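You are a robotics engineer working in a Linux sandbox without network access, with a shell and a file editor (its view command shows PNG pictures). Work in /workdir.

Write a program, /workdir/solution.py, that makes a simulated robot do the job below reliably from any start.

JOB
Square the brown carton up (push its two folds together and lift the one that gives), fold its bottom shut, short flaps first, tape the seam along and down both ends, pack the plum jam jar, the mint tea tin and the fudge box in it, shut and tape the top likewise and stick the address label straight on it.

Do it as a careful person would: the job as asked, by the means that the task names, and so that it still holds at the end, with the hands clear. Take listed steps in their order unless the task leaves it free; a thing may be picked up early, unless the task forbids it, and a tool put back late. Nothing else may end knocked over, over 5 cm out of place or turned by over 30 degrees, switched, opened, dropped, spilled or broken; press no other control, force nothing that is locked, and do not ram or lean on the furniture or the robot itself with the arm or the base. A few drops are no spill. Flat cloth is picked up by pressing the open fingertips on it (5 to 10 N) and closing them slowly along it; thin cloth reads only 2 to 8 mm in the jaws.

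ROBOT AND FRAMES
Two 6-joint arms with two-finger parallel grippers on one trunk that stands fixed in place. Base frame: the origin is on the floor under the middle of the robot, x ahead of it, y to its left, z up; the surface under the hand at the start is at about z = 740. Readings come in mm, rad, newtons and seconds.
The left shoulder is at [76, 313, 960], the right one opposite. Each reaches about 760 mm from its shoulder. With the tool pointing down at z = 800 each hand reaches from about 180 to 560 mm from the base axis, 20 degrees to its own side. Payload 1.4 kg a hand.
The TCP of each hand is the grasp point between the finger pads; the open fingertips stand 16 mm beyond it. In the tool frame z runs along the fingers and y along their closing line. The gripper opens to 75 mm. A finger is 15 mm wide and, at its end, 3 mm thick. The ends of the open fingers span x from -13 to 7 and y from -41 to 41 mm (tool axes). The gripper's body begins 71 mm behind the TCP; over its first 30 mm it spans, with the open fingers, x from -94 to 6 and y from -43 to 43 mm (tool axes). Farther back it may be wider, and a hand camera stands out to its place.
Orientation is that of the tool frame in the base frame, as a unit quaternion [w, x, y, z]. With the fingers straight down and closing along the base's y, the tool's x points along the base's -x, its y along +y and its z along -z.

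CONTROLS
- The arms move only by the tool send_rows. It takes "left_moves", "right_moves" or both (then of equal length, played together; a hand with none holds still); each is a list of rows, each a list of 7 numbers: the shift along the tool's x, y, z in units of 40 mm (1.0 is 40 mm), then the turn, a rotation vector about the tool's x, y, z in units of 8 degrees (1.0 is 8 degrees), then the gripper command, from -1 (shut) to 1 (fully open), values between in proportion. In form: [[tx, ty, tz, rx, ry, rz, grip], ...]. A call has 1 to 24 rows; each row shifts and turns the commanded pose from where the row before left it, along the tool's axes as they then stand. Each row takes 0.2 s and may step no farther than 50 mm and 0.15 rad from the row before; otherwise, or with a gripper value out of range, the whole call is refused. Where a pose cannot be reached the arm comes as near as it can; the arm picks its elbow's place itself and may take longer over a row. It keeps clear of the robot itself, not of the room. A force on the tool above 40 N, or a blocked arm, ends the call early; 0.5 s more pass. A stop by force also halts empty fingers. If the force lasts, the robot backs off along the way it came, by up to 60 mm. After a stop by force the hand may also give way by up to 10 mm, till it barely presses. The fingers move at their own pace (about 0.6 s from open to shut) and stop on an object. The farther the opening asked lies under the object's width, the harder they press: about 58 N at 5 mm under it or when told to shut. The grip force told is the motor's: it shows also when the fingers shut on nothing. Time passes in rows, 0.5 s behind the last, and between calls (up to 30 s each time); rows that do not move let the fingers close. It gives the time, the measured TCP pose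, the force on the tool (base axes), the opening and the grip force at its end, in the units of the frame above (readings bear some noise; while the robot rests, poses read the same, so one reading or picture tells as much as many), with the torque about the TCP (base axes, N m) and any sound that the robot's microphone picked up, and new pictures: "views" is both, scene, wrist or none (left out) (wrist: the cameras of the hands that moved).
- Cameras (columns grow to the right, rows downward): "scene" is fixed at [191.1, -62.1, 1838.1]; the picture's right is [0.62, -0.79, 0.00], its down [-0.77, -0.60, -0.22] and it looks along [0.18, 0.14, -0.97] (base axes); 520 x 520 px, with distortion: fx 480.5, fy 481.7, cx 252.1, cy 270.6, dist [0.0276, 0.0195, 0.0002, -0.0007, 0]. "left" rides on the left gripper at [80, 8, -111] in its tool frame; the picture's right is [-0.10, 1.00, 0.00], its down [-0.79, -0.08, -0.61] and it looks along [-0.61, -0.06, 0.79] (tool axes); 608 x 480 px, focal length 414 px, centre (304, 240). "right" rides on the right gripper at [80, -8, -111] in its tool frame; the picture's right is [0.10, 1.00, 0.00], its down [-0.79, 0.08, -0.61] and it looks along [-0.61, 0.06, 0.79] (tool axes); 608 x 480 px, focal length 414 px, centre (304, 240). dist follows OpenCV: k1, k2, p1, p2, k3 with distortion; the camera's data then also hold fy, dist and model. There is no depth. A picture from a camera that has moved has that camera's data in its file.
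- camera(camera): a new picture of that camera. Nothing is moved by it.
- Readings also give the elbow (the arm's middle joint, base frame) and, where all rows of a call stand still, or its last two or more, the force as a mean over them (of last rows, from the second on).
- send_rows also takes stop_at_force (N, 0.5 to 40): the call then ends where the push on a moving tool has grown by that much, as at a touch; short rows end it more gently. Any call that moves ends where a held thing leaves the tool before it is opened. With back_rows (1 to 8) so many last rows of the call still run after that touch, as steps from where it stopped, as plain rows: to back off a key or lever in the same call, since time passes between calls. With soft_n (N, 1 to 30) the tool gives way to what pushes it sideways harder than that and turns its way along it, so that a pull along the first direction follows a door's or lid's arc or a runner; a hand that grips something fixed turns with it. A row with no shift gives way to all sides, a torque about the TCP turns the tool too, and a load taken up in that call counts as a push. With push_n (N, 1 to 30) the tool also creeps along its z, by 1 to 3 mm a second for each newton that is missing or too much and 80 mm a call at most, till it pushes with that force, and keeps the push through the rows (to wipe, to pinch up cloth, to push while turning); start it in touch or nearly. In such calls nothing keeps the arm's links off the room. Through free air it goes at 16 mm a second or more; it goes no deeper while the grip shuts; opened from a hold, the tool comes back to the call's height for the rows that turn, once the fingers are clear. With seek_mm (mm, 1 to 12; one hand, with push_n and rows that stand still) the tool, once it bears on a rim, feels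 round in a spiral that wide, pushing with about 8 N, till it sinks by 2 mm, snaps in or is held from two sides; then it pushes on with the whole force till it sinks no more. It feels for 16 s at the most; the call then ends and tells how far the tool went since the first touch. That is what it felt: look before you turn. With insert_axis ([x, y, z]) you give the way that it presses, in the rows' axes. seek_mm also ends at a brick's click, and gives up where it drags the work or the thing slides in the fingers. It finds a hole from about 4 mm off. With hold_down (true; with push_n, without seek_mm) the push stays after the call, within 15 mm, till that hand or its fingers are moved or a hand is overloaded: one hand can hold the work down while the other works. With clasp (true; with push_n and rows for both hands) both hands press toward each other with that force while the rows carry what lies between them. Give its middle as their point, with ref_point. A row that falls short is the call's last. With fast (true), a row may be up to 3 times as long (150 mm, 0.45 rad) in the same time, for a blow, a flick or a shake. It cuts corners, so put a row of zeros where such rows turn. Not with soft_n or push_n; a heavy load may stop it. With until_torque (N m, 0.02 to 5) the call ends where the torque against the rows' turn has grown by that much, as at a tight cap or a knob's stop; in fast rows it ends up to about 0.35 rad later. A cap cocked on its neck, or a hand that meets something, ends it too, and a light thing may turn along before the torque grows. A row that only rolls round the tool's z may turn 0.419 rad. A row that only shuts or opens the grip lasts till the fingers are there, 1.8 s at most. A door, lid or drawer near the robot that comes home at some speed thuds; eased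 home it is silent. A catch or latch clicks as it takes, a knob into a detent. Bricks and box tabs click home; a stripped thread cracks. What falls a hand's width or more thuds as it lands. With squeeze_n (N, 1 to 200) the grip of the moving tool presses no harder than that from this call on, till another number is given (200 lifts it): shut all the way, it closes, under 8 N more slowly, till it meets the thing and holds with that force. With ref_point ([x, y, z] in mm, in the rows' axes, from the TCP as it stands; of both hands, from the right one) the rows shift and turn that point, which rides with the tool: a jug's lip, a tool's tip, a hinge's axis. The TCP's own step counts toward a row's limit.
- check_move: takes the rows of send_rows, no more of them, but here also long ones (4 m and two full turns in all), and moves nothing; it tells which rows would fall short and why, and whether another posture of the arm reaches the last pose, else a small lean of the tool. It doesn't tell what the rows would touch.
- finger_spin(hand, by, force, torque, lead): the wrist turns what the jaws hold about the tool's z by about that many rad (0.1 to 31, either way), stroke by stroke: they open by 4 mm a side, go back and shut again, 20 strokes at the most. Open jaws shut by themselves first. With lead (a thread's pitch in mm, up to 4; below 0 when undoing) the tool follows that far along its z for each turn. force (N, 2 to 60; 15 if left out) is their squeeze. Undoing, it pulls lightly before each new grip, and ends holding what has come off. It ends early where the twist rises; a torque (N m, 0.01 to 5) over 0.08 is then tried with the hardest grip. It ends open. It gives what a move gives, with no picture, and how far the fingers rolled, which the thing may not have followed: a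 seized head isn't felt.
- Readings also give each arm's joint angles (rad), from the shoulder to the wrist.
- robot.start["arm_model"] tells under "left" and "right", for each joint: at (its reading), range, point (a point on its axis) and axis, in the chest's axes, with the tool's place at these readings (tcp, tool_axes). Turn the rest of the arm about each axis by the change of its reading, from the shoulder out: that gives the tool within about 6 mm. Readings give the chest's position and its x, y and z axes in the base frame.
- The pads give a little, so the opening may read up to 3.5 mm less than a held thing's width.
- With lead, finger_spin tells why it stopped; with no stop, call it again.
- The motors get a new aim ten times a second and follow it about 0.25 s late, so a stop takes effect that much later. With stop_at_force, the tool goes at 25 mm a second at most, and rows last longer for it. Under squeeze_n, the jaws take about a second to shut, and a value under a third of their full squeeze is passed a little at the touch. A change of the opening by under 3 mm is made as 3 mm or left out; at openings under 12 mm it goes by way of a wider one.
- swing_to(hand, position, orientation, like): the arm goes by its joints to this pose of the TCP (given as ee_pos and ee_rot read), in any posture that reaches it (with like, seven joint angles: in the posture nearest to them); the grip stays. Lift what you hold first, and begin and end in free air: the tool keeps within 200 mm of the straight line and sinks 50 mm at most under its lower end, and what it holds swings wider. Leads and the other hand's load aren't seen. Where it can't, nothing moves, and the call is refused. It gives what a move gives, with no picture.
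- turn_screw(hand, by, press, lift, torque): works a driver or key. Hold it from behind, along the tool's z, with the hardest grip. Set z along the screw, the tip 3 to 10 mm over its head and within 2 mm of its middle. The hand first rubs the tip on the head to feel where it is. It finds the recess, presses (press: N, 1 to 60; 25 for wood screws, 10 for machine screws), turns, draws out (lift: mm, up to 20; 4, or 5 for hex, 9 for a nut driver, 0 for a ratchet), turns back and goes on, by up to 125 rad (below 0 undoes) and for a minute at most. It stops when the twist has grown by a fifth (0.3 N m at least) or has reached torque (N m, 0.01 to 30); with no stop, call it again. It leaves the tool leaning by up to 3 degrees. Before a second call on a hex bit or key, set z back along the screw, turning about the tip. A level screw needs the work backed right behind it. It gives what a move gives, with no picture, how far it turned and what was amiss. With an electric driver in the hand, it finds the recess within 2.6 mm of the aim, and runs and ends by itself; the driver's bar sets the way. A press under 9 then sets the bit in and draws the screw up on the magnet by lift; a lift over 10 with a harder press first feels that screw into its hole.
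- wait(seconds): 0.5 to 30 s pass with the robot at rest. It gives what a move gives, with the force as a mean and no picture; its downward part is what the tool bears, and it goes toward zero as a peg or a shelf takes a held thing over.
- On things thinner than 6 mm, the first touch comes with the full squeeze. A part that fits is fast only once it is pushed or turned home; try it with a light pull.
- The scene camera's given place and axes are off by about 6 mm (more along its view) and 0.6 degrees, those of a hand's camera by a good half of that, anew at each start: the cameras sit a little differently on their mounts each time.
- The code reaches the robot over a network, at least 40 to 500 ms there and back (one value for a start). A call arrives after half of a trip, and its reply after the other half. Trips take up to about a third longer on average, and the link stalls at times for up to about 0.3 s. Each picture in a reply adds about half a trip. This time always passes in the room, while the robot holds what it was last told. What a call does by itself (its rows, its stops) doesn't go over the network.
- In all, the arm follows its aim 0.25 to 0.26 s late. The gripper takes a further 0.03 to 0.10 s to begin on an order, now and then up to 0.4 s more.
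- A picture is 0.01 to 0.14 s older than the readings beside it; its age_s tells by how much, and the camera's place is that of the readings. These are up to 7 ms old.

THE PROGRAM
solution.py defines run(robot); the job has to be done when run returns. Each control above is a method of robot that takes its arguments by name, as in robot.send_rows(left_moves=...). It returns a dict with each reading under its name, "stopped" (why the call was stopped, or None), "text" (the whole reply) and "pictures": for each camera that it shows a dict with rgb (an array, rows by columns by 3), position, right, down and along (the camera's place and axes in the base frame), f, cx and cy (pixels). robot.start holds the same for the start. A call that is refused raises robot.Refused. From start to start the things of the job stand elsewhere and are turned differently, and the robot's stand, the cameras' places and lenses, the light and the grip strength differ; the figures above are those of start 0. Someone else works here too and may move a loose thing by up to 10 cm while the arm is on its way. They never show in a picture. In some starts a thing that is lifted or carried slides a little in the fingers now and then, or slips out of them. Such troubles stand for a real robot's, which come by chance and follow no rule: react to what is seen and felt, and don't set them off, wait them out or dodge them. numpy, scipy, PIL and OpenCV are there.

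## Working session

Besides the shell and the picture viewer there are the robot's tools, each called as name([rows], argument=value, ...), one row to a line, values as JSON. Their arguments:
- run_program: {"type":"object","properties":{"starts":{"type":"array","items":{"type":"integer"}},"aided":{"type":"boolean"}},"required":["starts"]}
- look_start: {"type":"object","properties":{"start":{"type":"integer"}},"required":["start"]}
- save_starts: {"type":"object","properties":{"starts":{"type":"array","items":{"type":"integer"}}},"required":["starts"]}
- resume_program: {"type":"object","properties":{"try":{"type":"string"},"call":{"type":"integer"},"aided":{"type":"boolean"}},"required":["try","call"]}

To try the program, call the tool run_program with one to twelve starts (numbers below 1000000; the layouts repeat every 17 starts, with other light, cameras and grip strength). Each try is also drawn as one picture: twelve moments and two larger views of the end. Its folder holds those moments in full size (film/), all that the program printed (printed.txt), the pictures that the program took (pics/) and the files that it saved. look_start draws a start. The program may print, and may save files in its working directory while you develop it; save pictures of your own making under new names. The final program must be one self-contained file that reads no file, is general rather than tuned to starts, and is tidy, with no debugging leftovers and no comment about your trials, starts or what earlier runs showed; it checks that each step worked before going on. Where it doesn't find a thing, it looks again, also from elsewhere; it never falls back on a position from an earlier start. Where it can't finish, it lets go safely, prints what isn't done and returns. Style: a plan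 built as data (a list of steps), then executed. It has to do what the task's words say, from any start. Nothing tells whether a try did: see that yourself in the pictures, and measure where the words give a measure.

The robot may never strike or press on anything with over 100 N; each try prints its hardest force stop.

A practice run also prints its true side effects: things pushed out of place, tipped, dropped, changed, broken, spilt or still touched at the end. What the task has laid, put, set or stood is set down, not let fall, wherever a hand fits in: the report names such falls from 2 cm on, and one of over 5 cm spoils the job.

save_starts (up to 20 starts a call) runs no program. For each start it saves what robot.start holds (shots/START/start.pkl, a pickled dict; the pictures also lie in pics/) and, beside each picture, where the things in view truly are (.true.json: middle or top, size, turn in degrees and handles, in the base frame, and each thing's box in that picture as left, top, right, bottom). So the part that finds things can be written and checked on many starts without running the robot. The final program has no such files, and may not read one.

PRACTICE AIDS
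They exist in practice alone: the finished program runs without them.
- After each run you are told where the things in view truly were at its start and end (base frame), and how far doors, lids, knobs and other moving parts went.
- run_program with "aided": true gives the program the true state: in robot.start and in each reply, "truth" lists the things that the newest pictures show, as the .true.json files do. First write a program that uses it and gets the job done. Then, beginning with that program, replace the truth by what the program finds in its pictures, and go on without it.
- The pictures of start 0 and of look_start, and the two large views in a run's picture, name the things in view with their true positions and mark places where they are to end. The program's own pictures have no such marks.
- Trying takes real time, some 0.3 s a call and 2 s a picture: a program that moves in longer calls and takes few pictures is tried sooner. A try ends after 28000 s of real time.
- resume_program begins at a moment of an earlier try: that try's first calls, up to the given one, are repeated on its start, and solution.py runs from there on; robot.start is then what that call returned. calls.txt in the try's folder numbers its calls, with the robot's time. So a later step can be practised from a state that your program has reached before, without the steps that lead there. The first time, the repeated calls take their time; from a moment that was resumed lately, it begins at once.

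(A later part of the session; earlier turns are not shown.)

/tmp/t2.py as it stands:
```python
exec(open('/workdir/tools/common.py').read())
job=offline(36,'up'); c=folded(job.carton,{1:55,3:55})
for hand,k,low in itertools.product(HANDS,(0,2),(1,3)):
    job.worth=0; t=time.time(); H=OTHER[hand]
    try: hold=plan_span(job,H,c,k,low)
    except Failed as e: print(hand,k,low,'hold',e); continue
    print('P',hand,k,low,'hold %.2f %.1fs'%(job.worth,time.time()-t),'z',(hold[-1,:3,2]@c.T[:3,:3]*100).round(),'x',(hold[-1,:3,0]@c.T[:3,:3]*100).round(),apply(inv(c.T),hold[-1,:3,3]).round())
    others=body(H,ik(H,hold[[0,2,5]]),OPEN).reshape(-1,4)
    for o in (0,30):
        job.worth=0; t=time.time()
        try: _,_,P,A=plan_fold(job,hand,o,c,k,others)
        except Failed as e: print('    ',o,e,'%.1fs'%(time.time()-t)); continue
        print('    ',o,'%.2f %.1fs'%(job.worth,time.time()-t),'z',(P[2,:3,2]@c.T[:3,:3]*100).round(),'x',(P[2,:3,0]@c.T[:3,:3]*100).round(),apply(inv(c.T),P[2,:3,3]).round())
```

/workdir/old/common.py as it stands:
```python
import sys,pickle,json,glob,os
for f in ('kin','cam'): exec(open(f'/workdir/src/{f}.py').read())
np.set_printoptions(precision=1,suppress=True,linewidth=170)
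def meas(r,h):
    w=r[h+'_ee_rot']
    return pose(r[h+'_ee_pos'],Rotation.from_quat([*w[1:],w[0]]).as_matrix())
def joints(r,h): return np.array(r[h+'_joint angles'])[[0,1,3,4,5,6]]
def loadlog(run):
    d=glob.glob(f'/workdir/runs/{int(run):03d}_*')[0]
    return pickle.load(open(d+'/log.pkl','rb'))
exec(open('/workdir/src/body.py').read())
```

View /tmp/m.png

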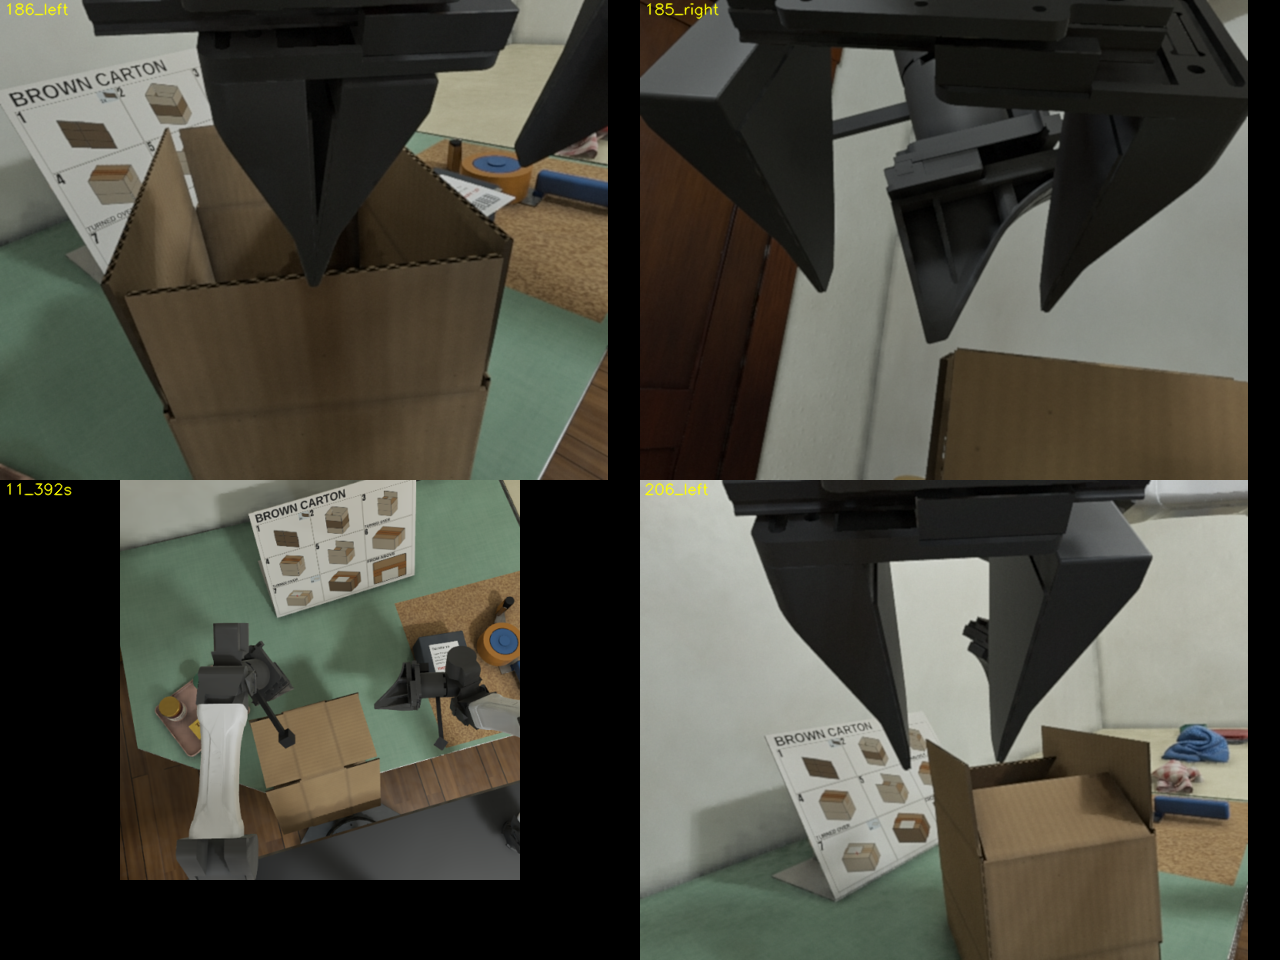

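```bash
cd /workdir && ls && wc -l src/*.py exp/*.py tools/* && cat src/body.py
```

```text
__pycache__
exp
old
pics
runs
shots
solution.py
src
start0
tools
   296 src/arm.py
   166 src/body.py
   119 src/calib.py
    55 src/cam.py
    47 src/carton.py
    82 src/fit.py
   155 src/flaps.py
    83 src/gun.py
   211 src/kin.py
   159 src/square.py
    35 src/survey.py
    47 src/turn.py
    63 exp/aid.py
   121 exp/base.py
    25 exp/c1.py
    72 exp/dev.py
    65 exp/e1.py
    31 exp/e2.py
    20 exp/e3.py
    24 exp/e4.py
    16 exp/e5.py
    12 exp/e6.py
    25 exp/e7.py
    20 exp/e8.py
    17 exp/e9.py
     8 exp/f1.py
    13 exp/g1.py
    19 exp/g2.py
    32 exp/q1.py
    23 exp/q2.py
    21 exp/q3.py
    37 exp/q4.py
    35 exp/q5.py
    12 exp/q6.py
     6 exp/q7.py
     3 exp/s1.py
     9 exp/t1.py
     9 exp/t2.py
    12 exp/t3.py
     2 tools/b
    54 tools/ba.py
     4 tools/build.sh
    24 tools/calcheck.py
    27 tools/common.py
    18 tools/crop.py
    32 tools/dry
     2 tools/last
    17 tools/mont.py
    18 tools/ortho.py
    14 tools/rel.py
     5 tools/sub.py
    10 tools/tips.py
    73 tools/truth.pkl
  2505 total

# ---------------------------------------------------------------- shapes and clearance

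TABLE = 740.0
OPEN = 75.0
TIP = vec(-3.0, 0.0, 16.0)
TOE = vec(5.0, 0.0, 15.0)  # the corner of the fingers' ends on the camera's side
FINGERTIP = np.array([  # x, y beyond the pad, z, radius
    [-10, 1.5, 13, 3], [4, 1.5, 13, 3], [-15, 3, 4, 4], [-6, 3, 4, 4], [3, 3, 4, 4]], float)
FINGER = np.array([
    [-22, 5, -7, 6], [-11, 5, -7, 6], [1, 5, -7, 6], [-33, 8, -21, 8], [-17, 8, -21, 8], [-1, 8, -21, 8],
    [-50, 10, -37, 10], [-27, 10, -37, 10], [-3, 10, -37, 10], [-86, 12, -54, 13], [-60, 12, -54, 13],
    [-33, 12, -54, 13], [-6, 12, -54, 13]], float)
PALM = np.array([[x, y, -72, 15] for x in (-83, -46, -9) for y in (-31, 0, 31)]
                + [[-84, 0, -94, 16], [-44, 0, -105, 31], [-44, 0, -135, 31], [-44, 0, -168, 31]]
                + [[x, 0, -118, 7] for x in (0, 20, 40, 60)] + [[86, 0, -115, 22]], float)
N_TIP, N_FINGER = 2 * len(FINGERTIP), 2 * (len(FINGERTIP) + len(FINGER))
LINK_RADII = vec(38, 36, 30, 36, 36, 32, 32, 34, 38, 42, 48, 40, 40, 50, 50)
NOTHING = np.zeros((0, 4))


YAW, LEAN, TWIST = grid(range(-180, 180, 15), range(0, 91, 10), range(-180, 180, 20))
YAW, LEAN, TWIST = (a[(LEAN > 0) | (YAW == 0)] for a in (YAW, LEAN, TWIST))
ATTITUDES = down(YAW, LEAN, TWIST - YAW)


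def tip_at(p, R):
    """The tool pose that puts the middle of the fingers' ends at p."""
    return pose(np.asarray(p, float) - R @ TIP, R)


def overhang(normal, R):
    """How far the corners of the shut fingers' ends stand out against a surface's normal."""
    return np.sum(np.abs(np.sum(R * normal[..., None], -2)) * vec(9, 3, 0), -1, keepdims=True)


def touch_at(p, normal, R):
    """The tool pose in which the shut fingers' ends just touch a surface at p."""
    return tip_at(p + normal * overhang(normal, R), R)


def toes(p, towards, slant, lean, side):
    """Poses with the toe at p, the fingers' flat slanting towards a direction, and the fingers leaning across it."""
    R = axes_zx(towards * sin(slant)[:, None] - Z * cos(slant)[:, None], side[:, None] * np.cross(Z, towards)) @ ry(-lean)
    return pose(p - R @ TOE, R)


def hand_balls(opening):
    jaws = [(part + vec(0, opening / 2, 0, 0)) * vec(1, s, 1, 1) for part in (FINGERTIP, FINGER) for s in (1, -1)]
    return np.vstack(jaws + [PALM])


def placed(T, balls):
    p = balls[:, :3] @ np.swapaxes(T[..., :3, :3], -1, -2) + T[..., None, :3, 3]
    return np.concatenate([p, np.broadcast_to(balls[:, 3:], p.shape[:-1] + (1,))], -1)


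def body(hand, q, opening, load=NOTHING):
    """Spheres round the fingertips, the fingers, the hand, the arm and the load, in this order."""
    T, p, a = chain(hand, q)
    p, a = np.moveaxis(p, -2, 0), np.moveaxis(a, -2, 0)
    ahead = -SIDE[hand] * a[4]
    pts = [p[4] + ahead * 50, p[4] + ahead * 72, (p[3] + p[4]) / 2, p[3] + a[3] * 15, p[3] - a[3] * 15]
    pts += [p[3] + (p[2] - p[3]) * s for s in (0.15, 0.32, 0.5, 0.7, 0.85, 1.0)]
    pts += [p[2] + (p[1] - p[2]) * s for s in (0.3, 0.6, 1.0)] + [p[0] - 40 * Z]
    pts = np.stack(pts, -2)
    links = np.concatenate([pts, np.broadcast_to(LINK_RADII[:, None], pts.shape[:-1] + (1,))], -1)
    return np.concatenate([placed(T, hand_balls(opening)), links, placed(T, load)], -2)


class Box:
    def __init__(self, T, size):
        self.T, self.half = T, np.asarray(size, float) / 2

    def distance(self, balls):
        d = np.abs((balls[..., :3] - self.T[:3, 3]) @ self.T[:3, :3]) - self.half
        return (norm(np.maximum(d, 0)) + np.minimum(d.max(-1), 0) - balls[..., 3]).min(-1)

    def hides(self, points, eye):
        start, d = apply(inv(self.T), points), (eye - points) @ self.T[:3, :3] + 1e-9
        near, far = np.sort([(-self.half - start) / d, (self.half - start) / d], 0)
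        return np.maximum(near.max(-1), 3 / norm(d)) < np.minimum(far.min(-1), 1)


class Balls:
    def __init__(self, balls):
        self.balls = balls

    def distance(self, balls):
        a, b = balls[..., :3], self.balls[:, :3]
        squared = np.sum(a * a, -1)[..., None] + np.sum(b * b, -1) - 2 * a @ b.T
        return ((np.sqrt(np.maximum(squared, 0)) - self.balls[:, 3]).min(-1) - balls[..., 3]).min(-1)

    def hides(self, points, eye):
        d, centres = unit(points - eye), self.balls[:, :3] - eye
        depth = np.clip(d @ centres.T, 0, norm(points - eye)[:, None] - 3)
        return (norm(centres - depth[..., None] * d[:, None]) < self.balls[:, 3]).any(-1)


class Chest(Box):
    """The plate that carries the arms; their own mounts do not count against it."""

    def __init__(self):
        super().__init__(pose((59, 0, 860)), (238, 840, 72))

    def distance(self, balls):
        return super().distance(balls + (balls[..., 3:] == LINK_RADII[-1]) * vec(0, 0, 500, 0))


def standing(T, size, foot=TABLE):
    """A box that stands where T does."""
    return Box(pose((T[0, 3], T[1, 3], foot + size[2] / 2), T[:3, :3]), size)


def clearance(balls, shapes):
    return np.min([s.distance(balls) for s in shapes] + [np.full(balls.shape[:-2], 999.0)], 0)


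LATTICE = grid(np.linspace(-1, 1, 7), (-1, 1), np.linspace(-1, 1, 4)).T
CHEST = Chest()
TABLETOP = Box(pose((500, 0, TABLE - 100)), (3000, 3000, 200))


# ---------------------------------------------------------------- paths

def between(a, b, step=0.04):
    return np.linspace(a, b, int(np.abs(b - a).max() / step) + 2)


def find_path(start, goal, room, rng):
    """Joint waypoints from start to goal; room tells for postures how much clearance they have to spare."""
    ends = np.minimum(room(np.array([start, goal])), 0) - 1.5

    def free(a, b):
        q = between(a, b)
        allowed = [slack * np.clip(1.5 - np.abs(q - end).max(1) / 0.25, 0, 1) for end, slack in zip((start, goal), ends)]
        return np.all(room(q) >= np.minimum(*allowed))

    trees = [[(start, None)], [(goal, None)]]
    path = [start, goal] if free(start, goal) else None
    for n in range(2500):
        if path:
            break
        grown, far = trees[n % 2], trees[1 - n % 2]
        aim = start + (goal - start) * rng.random() + rng.normal(0, 0.25 + n / 1500, 6) - vec(0, 0.2, 0.1, 0, 0, 0)
        near = min(grown, key=lambda node: norm(node[0] - aim))
        aim = near[0] + (aim - near[0]) * min(1, rng.uniform(0.15, 0.9) / norm(aim - near[0]))
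        aim = np.clip(aim, np.maximum(LOW, vec(-9, -9, 0.5, -9, -9, -9)) + 0.12, HIGH - 0.12)
        if not free(near[0], aim):
            continue
        grown.append((aim, near))
        meet = min(far, key=lambda node: norm(node[0] - aim))
        if free(aim, meet[0]):
            halves = [[], []]
            for half, node in zip(halves, (grown[-1], meet)[::-1 if n % 2 else 1]):
                while node:
                    half.append(node[0])
                    node = node[1]
            path = halves[0][::-1] + halves[1]
    if not path:
        raise Blocked("no free way for the arm")
    short = [path[0]]
    while len(path) > 1:
        path = path[next((k for k in range(len(path) - 1, 1, -1) if free(path[0], path[k])), 1):]
        short.append(path[0])
    return short
```

```bash
cd /workdir && cat src/flaps.py && cat exp/t2.py && cat src/carton.py
```

```text
# ---------------------------------------------------------------- folding the flaps

FOLD_FORCE = vec(11, 8.5, 11, 8.5)
FOLD_TO = vec(90, 106, 90, 106)
PUSH_RADIUS = 56.0
CATCH_ANGLE = 41.0  # from here on a long flap keeps the short ones down


def folded(carton, angles):
    """The carton with flaps at these angles; a short flap wedges it square as it goes in."""
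    flaps = carton.flaps.copy()
    flaps[list(angles)] = list(angles.values())
    slack = np.clip((80 - flaps[[1, 3]].max()) / max(80 - carton.flaps[[1, 3]].max(), 1), 0.3, 1)
    return Carton(carton.T, 90 + (carton.shear - 90) * slack, flaps)


def pinches(along, slant, side, depth=22):
    """Grasps of a flap, in its frame."""
    return pose(np.c_[along, 0 * along - BOARD / 2, 0 * along + FLAP - depth], ry(slant) @ rz(side) @ FINGERS_DOWN)


def finger_edges(opening):
    """Both ends of each edge of the fingers' front parts, one finger after the other."""
    end = np.array([(6.5, 0, 15.5), (6.5, 3, 15.5), (-5.5, 3, 15.5), (-5.5, 0, 15.5)]) + opening / 2 * Y
    root = np.array([(6.5, 0, -40), (6.5, 20, -40), (-57, 20, -40), (-57, 0, -40)]) + opening / 2 * Y
    edges = np.array([np.vstack([end, end]), np.vstack([np.roll(end, 1, 0), root])])
    return np.hstack([edges, edges * vec(1, -1, 1)])


def underside(R, opening, inward):
    """The fingers' lowest corner, and the height of their underside over it at every 2 mm inward from there."""
    edges = finger_edges(opening)
    toe = edges[0, (edges[0] @ R[:, 2, :, None])[..., 0].argmin(1)]
    a, b = (edges[:, None] - toe[:, None]) @ np.swapaxes(R, 1, 2)
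    share = (np.arange(0, 25, 2)[:, None, None] - a @ inward) / ((b - a) @ inward + 1e-9)
    return toe, np.where(abs(share - 0.5) <= 0.501, a[..., 2] + share * (b - a)[..., 2], 99).min(-1).T


def plan_fold(job, hand, opening, carton, k, others=None):
    """A hand's way with a flap: it bears down on the flap's edge, so that the table holds the carton, then on its face."""
    start = carton.flaps[k]
    angles = np.r_[start, start, start + (FOLD_TO[k] - start) * np.linspace(0, 1, 10) ** 1.2]
    stages = [folded(carton, {k: a}) for a in angles]
    faces = np.array([c.frames()[4 + k] for c in stages])
    poses = tip_at(apply(faces[0], FLAP * Z), ATTITUDES)
    sink = give(hand, poses, Z) * FOLD_FORCE[k]
    usable = (margin(ik(hand, poses)) > 0) & (sink < 90)
    attitudes = ATTITUDES[usable]
    toe, heights = underside(attitudes, opening, carton.frames()[k, :3, 1])
    slopes = np.minimum(np.degrees(np.arctan(np.diff(heights) / 2)), 90 - start)
    ledge = np.cumprod(slopes <= 40, 1)
    half = ledge.sum(1) // 2 * 2
    rating = (12 - half) / 6 + np.maximum((slopes * ledge).max(1) - 20, 0) / 20 + sink[usable] / 120
    places = (-30, 0, 30) if others is None else (-85, -55, 0, 55, 85)
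    tilt, along, n = grid((-20, 0, 20), places, np.flatnonzero((half >= 6) & (heights.min(1) > -0.1)))
    n = n.astype(int)
    R = np.stack([from_rotvec(np.outer(tilt * np.clip(a / 90, 0, 1), faces[0, :3, 0])) @ attitudes[n] for a in angles], 1)
    over, under = half[n, None], heights[n, half[n] // 2, None]
    on_face = np.clip((angles - 74) / 26, 0, 1) if start < 66 else np.ones(len(angles))
    radius = (FLAP - over * sin(angles) - under * cos(angles)) * (1 - on_face) + PUSH_RADIUS * on_face
    edges = np.linspace(*finger_edges(opening), 9).reshape(-1, 3)
    edges = (edges - toe[n, None])[:, None] @ (np.swapaxes(R, -1, -2) @ faces[:, :3, :3])
    stand_off = np.maximum(np.where(edges[..., 2] < FLAP - radius[..., None], edges[..., 1], 0).max(-1),
                           (over * cos(angles) - under * sin(angles)) * (1 - on_face))
    spots = np.stack(np.broadcast_arrays(along[:, None], -BOARD - stand_off, radius), -1)
    paths = faces @ pose(spots) @ turned(np.swapaxes(faces[:, :3, :3], 1, 2) @ R) @ pose(-toe[n, None])
    paths[:, :2] = shifted(paths[:, :2], np.outer((40, 8), Z))
    cost = rating[n] + abs(tilt) / 100 + abs(along) / 150 + stand_off[:, -1] / 12
    cost += np.sum((stand_off < 0.5) & (angles < 68), 1) / 2
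    avoid = [c.shapes(but=(4 + k,) if k % 2 else (4, 5, 6, 7) if a > 60 else (4 + k, 5, 7)) for c, a in zip(stages, angles)]
    for shapes, a in zip(avoid, angles):
        shapes += [Balls(others + vec(0, 0, 0, 3))] if others is not None and a < CATCH_ANGLE + 8 else []
    return hand, opening, job.best(hand, paths, opening, cost, want=10, avoid=avoid, but=("arm", "carton")), angles


def plan_span(job, hand, carton, k, low):
    """The open hand's way to hold both short flaps down, with room for long flap k to come over them.

    It is tilted to span the gap: one finger's back bears on the edge of flap low, the other's tip on the other flap.
    """
    frame, away = carton.frames()[low], carton.frames()[k, :3, 1]
    tilt, lean, twist = grid(range(14, 37, 2), range(0, 51, 5), (*range(-30, 31, 10), *range(150, 211, 10)))
    R = from_rotvec(np.outer(lean, np.cross(Z, away))) @ frame[:3, :3] @ rx(tilt) @ rz(twist) @ FINGERS_DOWN
    edges = np.einsum("nij,ekj->neki", R, finger_edges(OPEN))
    lower = edges[:, 0, 0, 2] < edges[:, 0, 8, 2]
    first, second = edges[:, :, :8], edges[:, :, 8:]
    back, tip = np.where(lower[:, None, None, None], [first, second], [second, first])
    rows = np.arange(len(R))
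    toe = tip[rows, 0, tip[:, 0, :, 2].argmin(1)]
    rising = back[:, 1, 4:] - back[:, 0, 4:]
    level = back[:, 0, 4:] + rising * ((toe[:, 2:] - back[:, 0, 4:, 2]) / rising[..., 2])[..., None]
    outer = (level @ frame[:3, 1]).argmin(1)
    contact, rising = level[rows, outer], rising[rows, outer]
    span, slope = (toe - contact) @ frame[:3, 1], np.degrees(np.arctan2(rising[:, 2], -rising @ frame[:3, 1]))
    aside, n = grid((-8, 0, 8, 16, 24, 32), np.flatnonzero((abs(span - 108) < 7) & (slope < 54)))
    n = n.astype(int)
    angles = np.r_[[carton.flaps[low]] * 2, np.linspace(carton.flaps[low], 95, 4)]
    arc = np.array([apply(frame @ pose(HALF_DEPTH[low] * Z, rx(-a)), (0, -BOARD, FLAP)) for a in angles])
    across = aside - (toe - contact)[n] @ away / 2
    paths = pose(arc + np.outer((85, 10, 0, 0, 0, 0), Z) + (across[:, None] * away - contact[n])[:, None], R[n, None])
    cost = abs(span[n] - 108) / 14 + np.maximum(slope[n] - 45, 0) / 15 + abs(lean[n] - 30) / 100 + abs((toe - contact)[n] @ away) / 100
    shapes = folded(carton, {k: CATCH_ANGLE, 2 - k: -4}).shapes(but=(5, 7)) + carton.shapes()[4 + k:5 + k]
    return job.best(hand, paths, OPEN, cost, want=10, avoid=[shapes] * 6, but=("arm", "carton"))


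def plan_first_long_flap(job, carton):
    def plan(hand, k, low):
        hold = plan_span(job, OTHER[hand], carton, k, low)
        others = body(OTHER[hand], ik(OTHER[hand], hold[[0, 2, 5]]), OPEN).reshape(-1, 4)
        return k, hold, job.best_of(lambda opening: plan_fold(job, hand, opening, carton, k, others), zip((0, 30)))

    return job.best_of(plan, itertools.product(HANDS, (0, 2), (1, 3)))


def press_flap(job, k, hand, opening, path, angles, pause=None):
    """Follow a fold's way and come back up; pause is called when the flap has come to CATCH_ANGLE."""
    job.travel(hand, path[0], opening)
    job.ease(**{hand: path[1]})
    shares = np.interp(angles, (28, 55, 80), (1, 0.65, 0.45)) * np.clip((angles - angles[0] + 8) / (angles[0] + 8), 0, 1)
    pressing = np.array([loaded(hand, T, -share * FOLD_FORCE[k] * Z) for T, share in zip(path, shares)])
    middle = np.abs(angles - CATCH_ANGLE).argmin() + 1
    job.move(step=7, hold=1, **{hand: pressing[[2, *range(2, middle)]]})
    relshow(job,hand,k,opening)
    if pause:
        pause()
    job.move(step=6, hold=1, **{hand: pressing[max(middle, 2):]})
    relshow(job,hand,k,opening)
    back = path[2:][angles[2:] > 50][::-1]
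    job.move(step=14, **{hand: [*back, shifted(back[-1], 60 * Z)]})


def fold_flap(job, k):
    fold = job.best_of(lambda *how: plan_fold(job, *how, job.carton, k), itertools.product(HANDS, (0, 30)))
    job.park(OTHER[fold[0]])
    press_flap(job, k, *fold)


def fold_first_long_flap(job):
    """The short flaps spring half open, so one hand holds them down until a long one has come over them."""
    k, hold, fold = plan_first_long_flap(job, job.carton)
    holder = OTHER[fold[0]]

    def let_go():
        job.move(step=14, **{holder: hold[::-1]})
        job.things["carton"] += folded(job.carton, {k: CATCH_ANGLE}).shapes()[4 + k:5 + k]
        job.park(holder)

    job.park(fold[0])
    job.travel(holder, hold[0], OPEN)
    job.ease(**{holder: hold[1]})
    job.move(step=7, hold=1, **{holder: [*hold[2:-1], loaded(holder, hold[-1], -4.5 * Z)]})
    job.watch()
    press_flap(job, k, *fold, let_go)
    return k
RESUME=('36','up')
def main(job):
    for k in (3,1):
        print('flap',k)
        fold_flap(job,k); after(job,folded(job.carton,{k:55})); mark(job,f'flap{k}')
        if not DRY_() and job.carton.flaps[k]<40: return
    k=fold_first_long_flap(job); after(job,folded(job.carton,{k:50,1:87,3:87})); mark(job,'long1')
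    if job.carton.flaps[k]<30: return
    fold_flap(job,2-k); after(job,job.carton); mark(job,'long2')

# ---------------------------------------------------------------- the carton's shape

LONG, SHORT, BOARD, FLAP = 220.0, 150.0, 3.5, 76.0
WALL_LENGTH = vec(LONG, SHORT, LONG, SHORT)
HALF_DEPTH = vec(50.5, 47.0, 50.5, 47.0)
LYING = np.column_stack([-Y, Z, -X])


def panel_frames(shear, flaps):
    """Frames of the four walls, then of the upper and the lower flaps: x along the hinge, y inward, z outward."""
    shear, flaps = np.asarray(shear, float)[..., None], np.asarray(flaps, float)
    across = vec(-1, 0, 1, 0) * SHORT / 2
    walls = flat(vec(0, 1, 0, -1) * LONG / 2 + across * cos(shear), across * sin(shear),
                 vec(0, 0, 180, 180) + vec(0, 1, 0, 1) * shear)
    upper = walls @ pose(HALF_DEPTH[:, None] * Z, rx(-flaps[..., :4]))
    lower = walls @ turned(ry(180)) @ pose(HALF_DEPTH[:, None] * Z, rx(-flaps[..., 4:]))
    return np.concatenate(np.broadcast_arrays(walls, upper, lower), -3)


def lying_pose(place, shear):
    """The carton's frame when it lies on the wall whose middle is at place (x, y, yaw), its bottom to the robot."""
    offset = np.stack(np.broadcast_arrays(0.0, -SHORT / 2 * cos(shear), TABLE + BOARD + SHORT / 2 * sin(shear)), -1)
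    return flat(*place) @ pose(offset, LYING)


class Carton:
    """Walls 0 and 2 are the long ones. Flaps 0 to 3 are at the end being worked on; 0 degrees is open, 90 shut."""

    def __init__(self, T, shear=90.0, flaps=(0,) * 8):
        self.T, self.shear, self.flaps = T, shear, np.array(flaps, float)

    @property
    def taped(self):
        return self.flaps[4:].min() > 60

    def frames(self):
        return self.T @ panel_frames(self.shear, self.flaps)

    def shapes(self, but=()):
        parts = [((0, -BOARD / 2, 0), (a, BOARD, 2 * h)) for a, h in zip(WALL_LENGTH, HALF_DEPTH)]
        parts += [((0, -BOARD / 2, FLAP / 2), (a - 2 * BOARD, BOARD, FLAP)) for a in np.tile(WALL_LENGTH, 2)]
        return [Box(F @ pose(p), size) for k, (F, (p, size)) in enumerate(zip(self.frames(), parts)) if k not in but]

    def base(self):
        """Place (x, y, yaw) of the wall that the lying carton rests on."""
        return vec(*self.frames()[0, :2, 3], bearing(-self.T[:3, 2]))
```

```bash
cd /workdir && cat src/arm.py
```

```text
# ---------------------------------------------------------------- moving the arms

FRICTION_LAG = np.radians([0.25, 0.55, 0.54, 0.45, 0.42, 0.32])
ROWS_PER_CALL = 24
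CAMERA_PLACE = vec(80, 0, -111)
SIGHT_ANGLE = 21.0
PARKED = vec(-0.42, -0.41, 2.02, 1.15, 0.81, -1.05)
UNLOADED = 0.0, np.zeros(3)


class Arm:
    """One arm. Its aim and pose are true ones; its command is in terms of the motors' readings."""

    def __init__(self, hand, reply):
        self.hand = hand
        self.offset = np.zeros(6)
        self.mount = np.eye(4)
        self.trim = np.zeros(6)
        self.opening = OPEN
        self.load, self.weight = NOTHING, UNLOADED
        self.read(reply)
        self.halt()

    def read(self, reply):
        self.reading = np.array(reply[self.hand + "_joint angles"])[[0, 1, 3, 4, 5, 6]]
        self.width = reply[self.hand + "_grip_width"]

    def halt(self):
        """After a stop the command is about where the arm stands."""
        self.command, self.aim, self.unsure = fk(self.hand, self.reading), self.pose, True
        self.heading = np.zeros(6)

    def recalibrate(self, offset, mount, shift):
        aim, command = ik(self.hand, self.aim) - self.offset, ik(self.hand, self.command)
        self.offset, self.mount, BASE_SHIFT[self.hand] = offset, mount, shift
        self.aim, self.command = fk(self.hand, aim + offset), fk(self.hand, command)

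    @property
    def q(self):
        return self.reading + self.offset

    @property
    def pose(self):
        return fk(self.hand, self.q)

    @property
    def tip(self):
        return apply(self.pose, TIP)

    def balls(self):
        return body(self.hand, self.q, self.width, self.load)

    def effort(self, point=TIP):
        """The force that the arm exerts at a point of the tool, from how far it trails its aim."""
        arms = np.array([torques(self.hand, self.q, f, apply(self.pose, point)) for f in np.eye(3)]).T
        weight = 1 / (STIFFNESS * FRICTION_LAG)
        lag = ik(self.hand, self.aim) - self.q
        return np.linalg.lstsq(arms * weight[:, None], lag * STIFFNESS * weight, rcond=None)[0]

    def weigh(self):
        weight, middle = self.weight
        self.weight = weight + np.clip(self.effort(middle)[2], -weight / 2, weight / 2), middle

    def learn(self, share):
        """In free air, take a share of what the joints fall short into the coming commands."""
        short = ik(self.hand, self.aim) - self.q
        if np.abs(short).max() < 0.06:
            self.trim = np.clip(self.trim + share * short, -0.06, 0.06)

    def rows(self, aims):
        """The rows that lead through the aims, leaning against the joints' friction."""
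        rows = []
        for T in aims:
            q = ik(self.hand, T)
            self.heading = np.clip(self.heading + (q - ik(self.hand, self.aim)) / 0.0015, -1, 1)
            sag = torques(self.hand, q, self.weight[0] * Z, apply(T, self.weight[1])) / STIFFNESS
            order = q - self.offset + self.heading * FRICTION_LAG + self.trim + sag
            command = fk(self.hand, np.clip(order, LOW + 0.01, HIGH - 0.01))
            command = blend(self.command, command, 1 / max(*(gap(self.command, command) / vec(49, 8.5)), 1))
            D = inv(self.command) @ command
            rows.append([*(D[:3, 3] / 40).tolist(), *(rotvec(D[:3, :3]) / 8).tolist(), 2 * self.opening / OPEN - 1])
            self.command, self.aim = command, T
        return rows


class Body:
    """Both arms, the cameras, and what is known to stand in the way."""

    def __init__(self, robot):
        self.robot = robot
        self.arms = {h: Arm(h, robot.start) for h in HANDS}
        self.things = {"table": [TABLETOP]}
        self.rng = np.random.default_rng(0)
        self.worth = 0.0

    def call(self, name, **args):
        reply = getattr(self.robot, name)(**args)
        if "left_joint angles" in reply:
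            for arm in self.arms.values():
                arm.read(reply)
        return reply

    def shapes(self, but=()):
        return [CHEST] + [s for name, parts in self.things.items() if name not in but for s in parts]

    def move(self, step=25.0, turn=6.0, hold=0, opening=None, squeeze=None, **paths):
        """Lead one hand or both straight through their poses."""
        paths = {h: np.reshape(p, (-1, 4, 4)) for h, p in paths.items()}
        aims = {h: [self.arms[h].aim] for h in paths}
        for k in range(len(next(iter(paths.values())))):
            n = int(max(np.max(gap(aims[h][-1], paths[h][k]) / vec(step, turn)) for h in paths) - 1e-3) + 1
            for h in paths:
                aims[h] += [blend(aims[h][-1], paths[h][k], i / n) for i in range(1, n + 1)]
        for h in paths:
            aims[h] = aims[h][1:] + aims[h][-1:] * hold
            if margin(ik(h, np.array(aims[h]))).min() < -0.1:
                raise Failed(f"the {h} arm cannot reach")
            if opening is not None:
                self.arms[h].opening = opening
        extra = {"squeeze_n": squeeze} if squeeze else {}
        for first in range(0, len(aims[h]), ROWS_PER_CALL):
            rows = {h + "_moves": self.arms[h].rows(aims[h][first:first + ROWS_PER_CALL]) for h in paths}
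            reply = self.call("send_rows", **rows, **extra)
            if reply["stopped"] or opening is None and "out of reach" in reply["text"]:
                for h in paths:
                    self.arms[h].halt()
                raise Failed(reply["stopped"] or "the arm fell short of its way")

    def grip(self, hand, opening, squeeze=200):
        self.move(opening=opening, squeeze=squeeze, hold=1, **{hand: self.arms[hand].aim})
        return self.arms[hand].width

    def release(self, hand, opening, *away):
        """Open the hand and withdraw it. Opening under load shifts the command, so it is set anew afterwards."""
        arm = self.arms[hand]
        arm.load, arm.weight = NOTHING, UNLOADED
        self.move(hold=1, **{hand: arm.aim})
        self.grip(hand, opening)
        self.move(step=20, **{hand: away})
        self.swing(hand, ik(hand, arm.aim))

    def ease(self, **goals):
        """In free air, go in stages, each of which makes up for what the one before fell short."""
        starts = {h: self.arms[h].aim for h in goals}
        for share in (0.45, 0.75, 1):
            self.move(step=10, hold=1, **{h: blend(starts[h], T, share) for h, T in goals.items()})
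            for h in goals:
                self.arms[h].learn(0.7)

    def swing(self, hand, q):
        """Go by the joints, which also makes the command exactly known."""
        arm = self.arms[hand]
        order = np.clip(q - arm.offset, LOW + 0.05, HIGH - 0.05)
        T = fk(hand, order)
        self.call("swing_to", hand=hand, position=(T[:3, 3] - BASE_SHIFT[hand]).tolist(),
                  like=np.insert(order, 2, 0).tolist(),
                  orientation=np.roll(Rotation.from_matrix(T[:3, :3]).as_quat(), 1).tolist())
        arm.command, arm.aim, arm.unsure = T, fk(hand, order + arm.offset), False

    def room(self, hand, q, opening, but=(), touching=(), holding=(), load=None, other=None, near=(), avoid=()):
        """The clearance of postures from the things, the other arm and the shapes to avoid.

        The fingers may be holding some things, and their tips touching some things and the shapes in near.
        """
        balls = body(hand, q, opening, self.arms[hand].load if load is None else load)
        shapes = [*self.shapes((*but, *touching, *holding)), *avoid]
        if "arm" not in but:
            shapes.append(Balls((self.arms[OTHER[hand]].balls() if other is None else other) + vec(0, 0, 0, 8)))
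        lean = balls[..., N_TIP:, :].copy()
        lean[..., :N_FINGER - N_TIP, 3] -= 9
        return np.min([clearance(balls, shapes),
                       clearance(lean, [*near, *(s for n in touching for s in self.things[n])]),
                       clearance(balls[..., N_FINGER:, :], [s for n in holding for s in self.things[n]])], 0)

    def travel(self, hand, T, opening=None, but=(), step=40.0):
        """Go to a pose by a free way."""
        arm = self.arms[hand]
        widths = {arm.width, arm.width if opening is None else opening}
        start = ik(hand, arm.aim)
        path = find_path(start, ik(hand, T),
                         lambda q: np.min([self.room(hand, q, w, but) for w in widths], 0) - 18, self.rng)
        q = np.vstack([between(a, b, 0.02)[1:] for a, b in zip(path, path[1:])])
        poses, aims = fk(hand, q), [arm.aim]
        for A, B in zip(poses, poses[1:]):
            if np.max(gap(aims[-1], B) / vec(step, step / 6)) > 1:
                aims.append(A)
        self.move(step=42, turn=7, hold=1, opening=opening, **{hand: aims[1:] + [T]})
        if not arm.unsure:
            arm.learn(0.6)
        elif self.room(hand, arm.q, arm.width) > 15:
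            self.swing(hand, ik(hand, T))

    def look(self, hand):
        """A picture of a hand's camera, placed where the camera truly is."""
        arm = self.arms[hand]
        view = View(self.call("camera", camera=hand)["pictures"][hand])
        view.hand, view.reading, view.opening = hand, arm.reading, arm.width
        view.held = inv(shifted(fk(hand, arm.reading), -BASE_SHIFT[hand])) @ view.T
        view.T = arm.pose @ view.held @ arm.mount
        view.covers = [Balls(self.arms[OTHER[hand]].balls() + vec(0, 0, 0, 5))]
        return view

    def choose(self, hand, paths, opening, cost=0.0, want=15.0, also=None, avoid=None, **how):
        """Of the paths (options by poses) the one that the arm does with most to spare, and its worth.

        The worth is 0 less the cost where there is plenty of reach and room, and under -5 where either is lacking.
        For each pose, also may list shapes that only the fingertips are to touch, and avoid those that nothing is to.
        """
        q = ik(hand, paths)
        reach = margin(q).min(-1)
        hope = np.minimum(reach, 0.3) / 0.3 - 1 - cost - 10 * (reach < 0.09)
        order, best = np.argsort(-hope), (None, -5.01)
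        for part in np.array_split(order, len(order) // 250 + 1):
            worth = hope[part]
            for k in np.argsort(np.arange(q.shape[1])[::-1] % 3, kind="stable"):
                part, worth = part[worth > best[1]], worth[worth > best[1]]
                if len(part):
                    room = self.room(hand, q[part, k], opening, near=also[k] if also else (), avoid=avoid[k] if avoid else (), **how)
                    worth = np.minimum(worth, hope[part] + 2 * np.minimum(room, want) / want - 2 - 5 * (room < 0))
            if len(part):
                best = max(best, (part[worth.argmax()], worth.max()), key=lambda option: option[1])
        return best

    def best(self, hand, paths, *args, **how):
        k, worth = self.choose(hand, paths, *args, **how)
        if worth < -5:
            raise Failed(f"no room or reach for the {hand} hand")
        self.worth += worth
        return paths[k]

    def best_of(self, plan, options, enough=None):
        """Of the plans that can be made for the options (or of the first so many), the one with most to spare."""
        before, rated = self.worth, []
        for option in options:
            self.worth = before
            with contextlib.suppress(Failed):
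                made = plan(*option)
                rated.append((self.worth, made))
            if len(rated) == enough:
                break
        if not rated:
            raise Failed("no room or reach for the hands")
        self.worth, made = max(rated, key=lambda option: option[0])
        return made

    def best_place(self, places, plan, enough=12):
        return self.best_of(lambda *place: (plan(vec(*place)), vec(*place)), places, enough)[1]

    def feel_down(self, **poses):
        """Set the fingertips down from above their poses; gives the poses at the height where they landed."""
        self.ease(**{h: shifted(T, 8 * Z) for h, T in poses.items()})
        self.move(step=4, hold=1, **{h: [T, loaded(h, shifted(T, -2 * Z), -2.5 * Z, TOE)] for h, T in poses.items()})
        return {h: shifted(T, Z * (apply(self.arms[h].pose, TOE) - apply(T, TOE))) for h, T in poses.items()}

    def look_at(self, hand, target, distance, yaw=None, dip=55.0, roll=0.0, opening=OPEN, but=()):
        """A picture of the target from about that far, looking along yaw and down by dip."""
        if yaw is None:
            yaw = bearing(target - arm_base(hand))
        far, turn, tilt, twist = grid((0.85, 1, 1.2), range(-60, 61, 15), range(-24, 25, 12), range(-60, 61, 30))
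        R = down(yaw + turn, 90 - dip - tilt, roll + twist) @ ry(SIGHT_ANGLE)
        sight = down(yaw + turn, 90 - dip - tilt)[:, :, 2]
        eye = target - sight * (distance * far)[:, None]
        poses = pose(eye - R @ CAMERA_PLACE, R)
        line = np.linspace(eye, target, 8, axis=1)[:, :-1]
        hidden = Balls(self.arms[OTHER[hand]].balls()).distance(np.concatenate([line, line[..., :1] * 0 + 50], -1)) < 0
        cost = np.abs(turn) / 90 + np.abs(tilt) / 50 + np.abs(twist) / 100 + 2 * np.abs(far - 1) + 2 * hidden
        T, = self.best(hand, poses[:, None], opening, cost, want=35, but=but)
        self.travel(hand, T, opening, but)
        return self.look(hand)

    def park(self, hand):
        """Take a hand out of the way, to where its camera still sees the work."""
        self.travel(hand, fk(hand, PARKED))

    def reach(self, poses, opening):
        """Bring both hands to their poses, first the one whose way is free."""
        openings = opening if isinstance(opening, dict) else dict.fromkeys(poses, opening)
        try:
            for hand, T in poses.items():
                self.travel(hand, T, openings[hand])
        except Blocked:
            self.park(list(poses)[-1])
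            for hand, T in poses.items():
                self.travel(hand, T, openings[hand])

    def need_room(self, boxes, spare, but=()):
        points = np.vstack([apply(b.T, LATTICE * b.half) for b in boxes])
        room = clearance(np.c_[points, np.zeros(len(points))], self.shapes(("table", "carton", *but)))
        if room < spare:
            raise Failed("no room for the carton")
        self.worth += min(room, 40) / 40 - 1

    def need_table(self, *points):
        if min(cv2.pointPolygonTest(self.table, (p[0], p[1]), True) for p in points) < 12:
            raise Failed("too near the table's edge")
```

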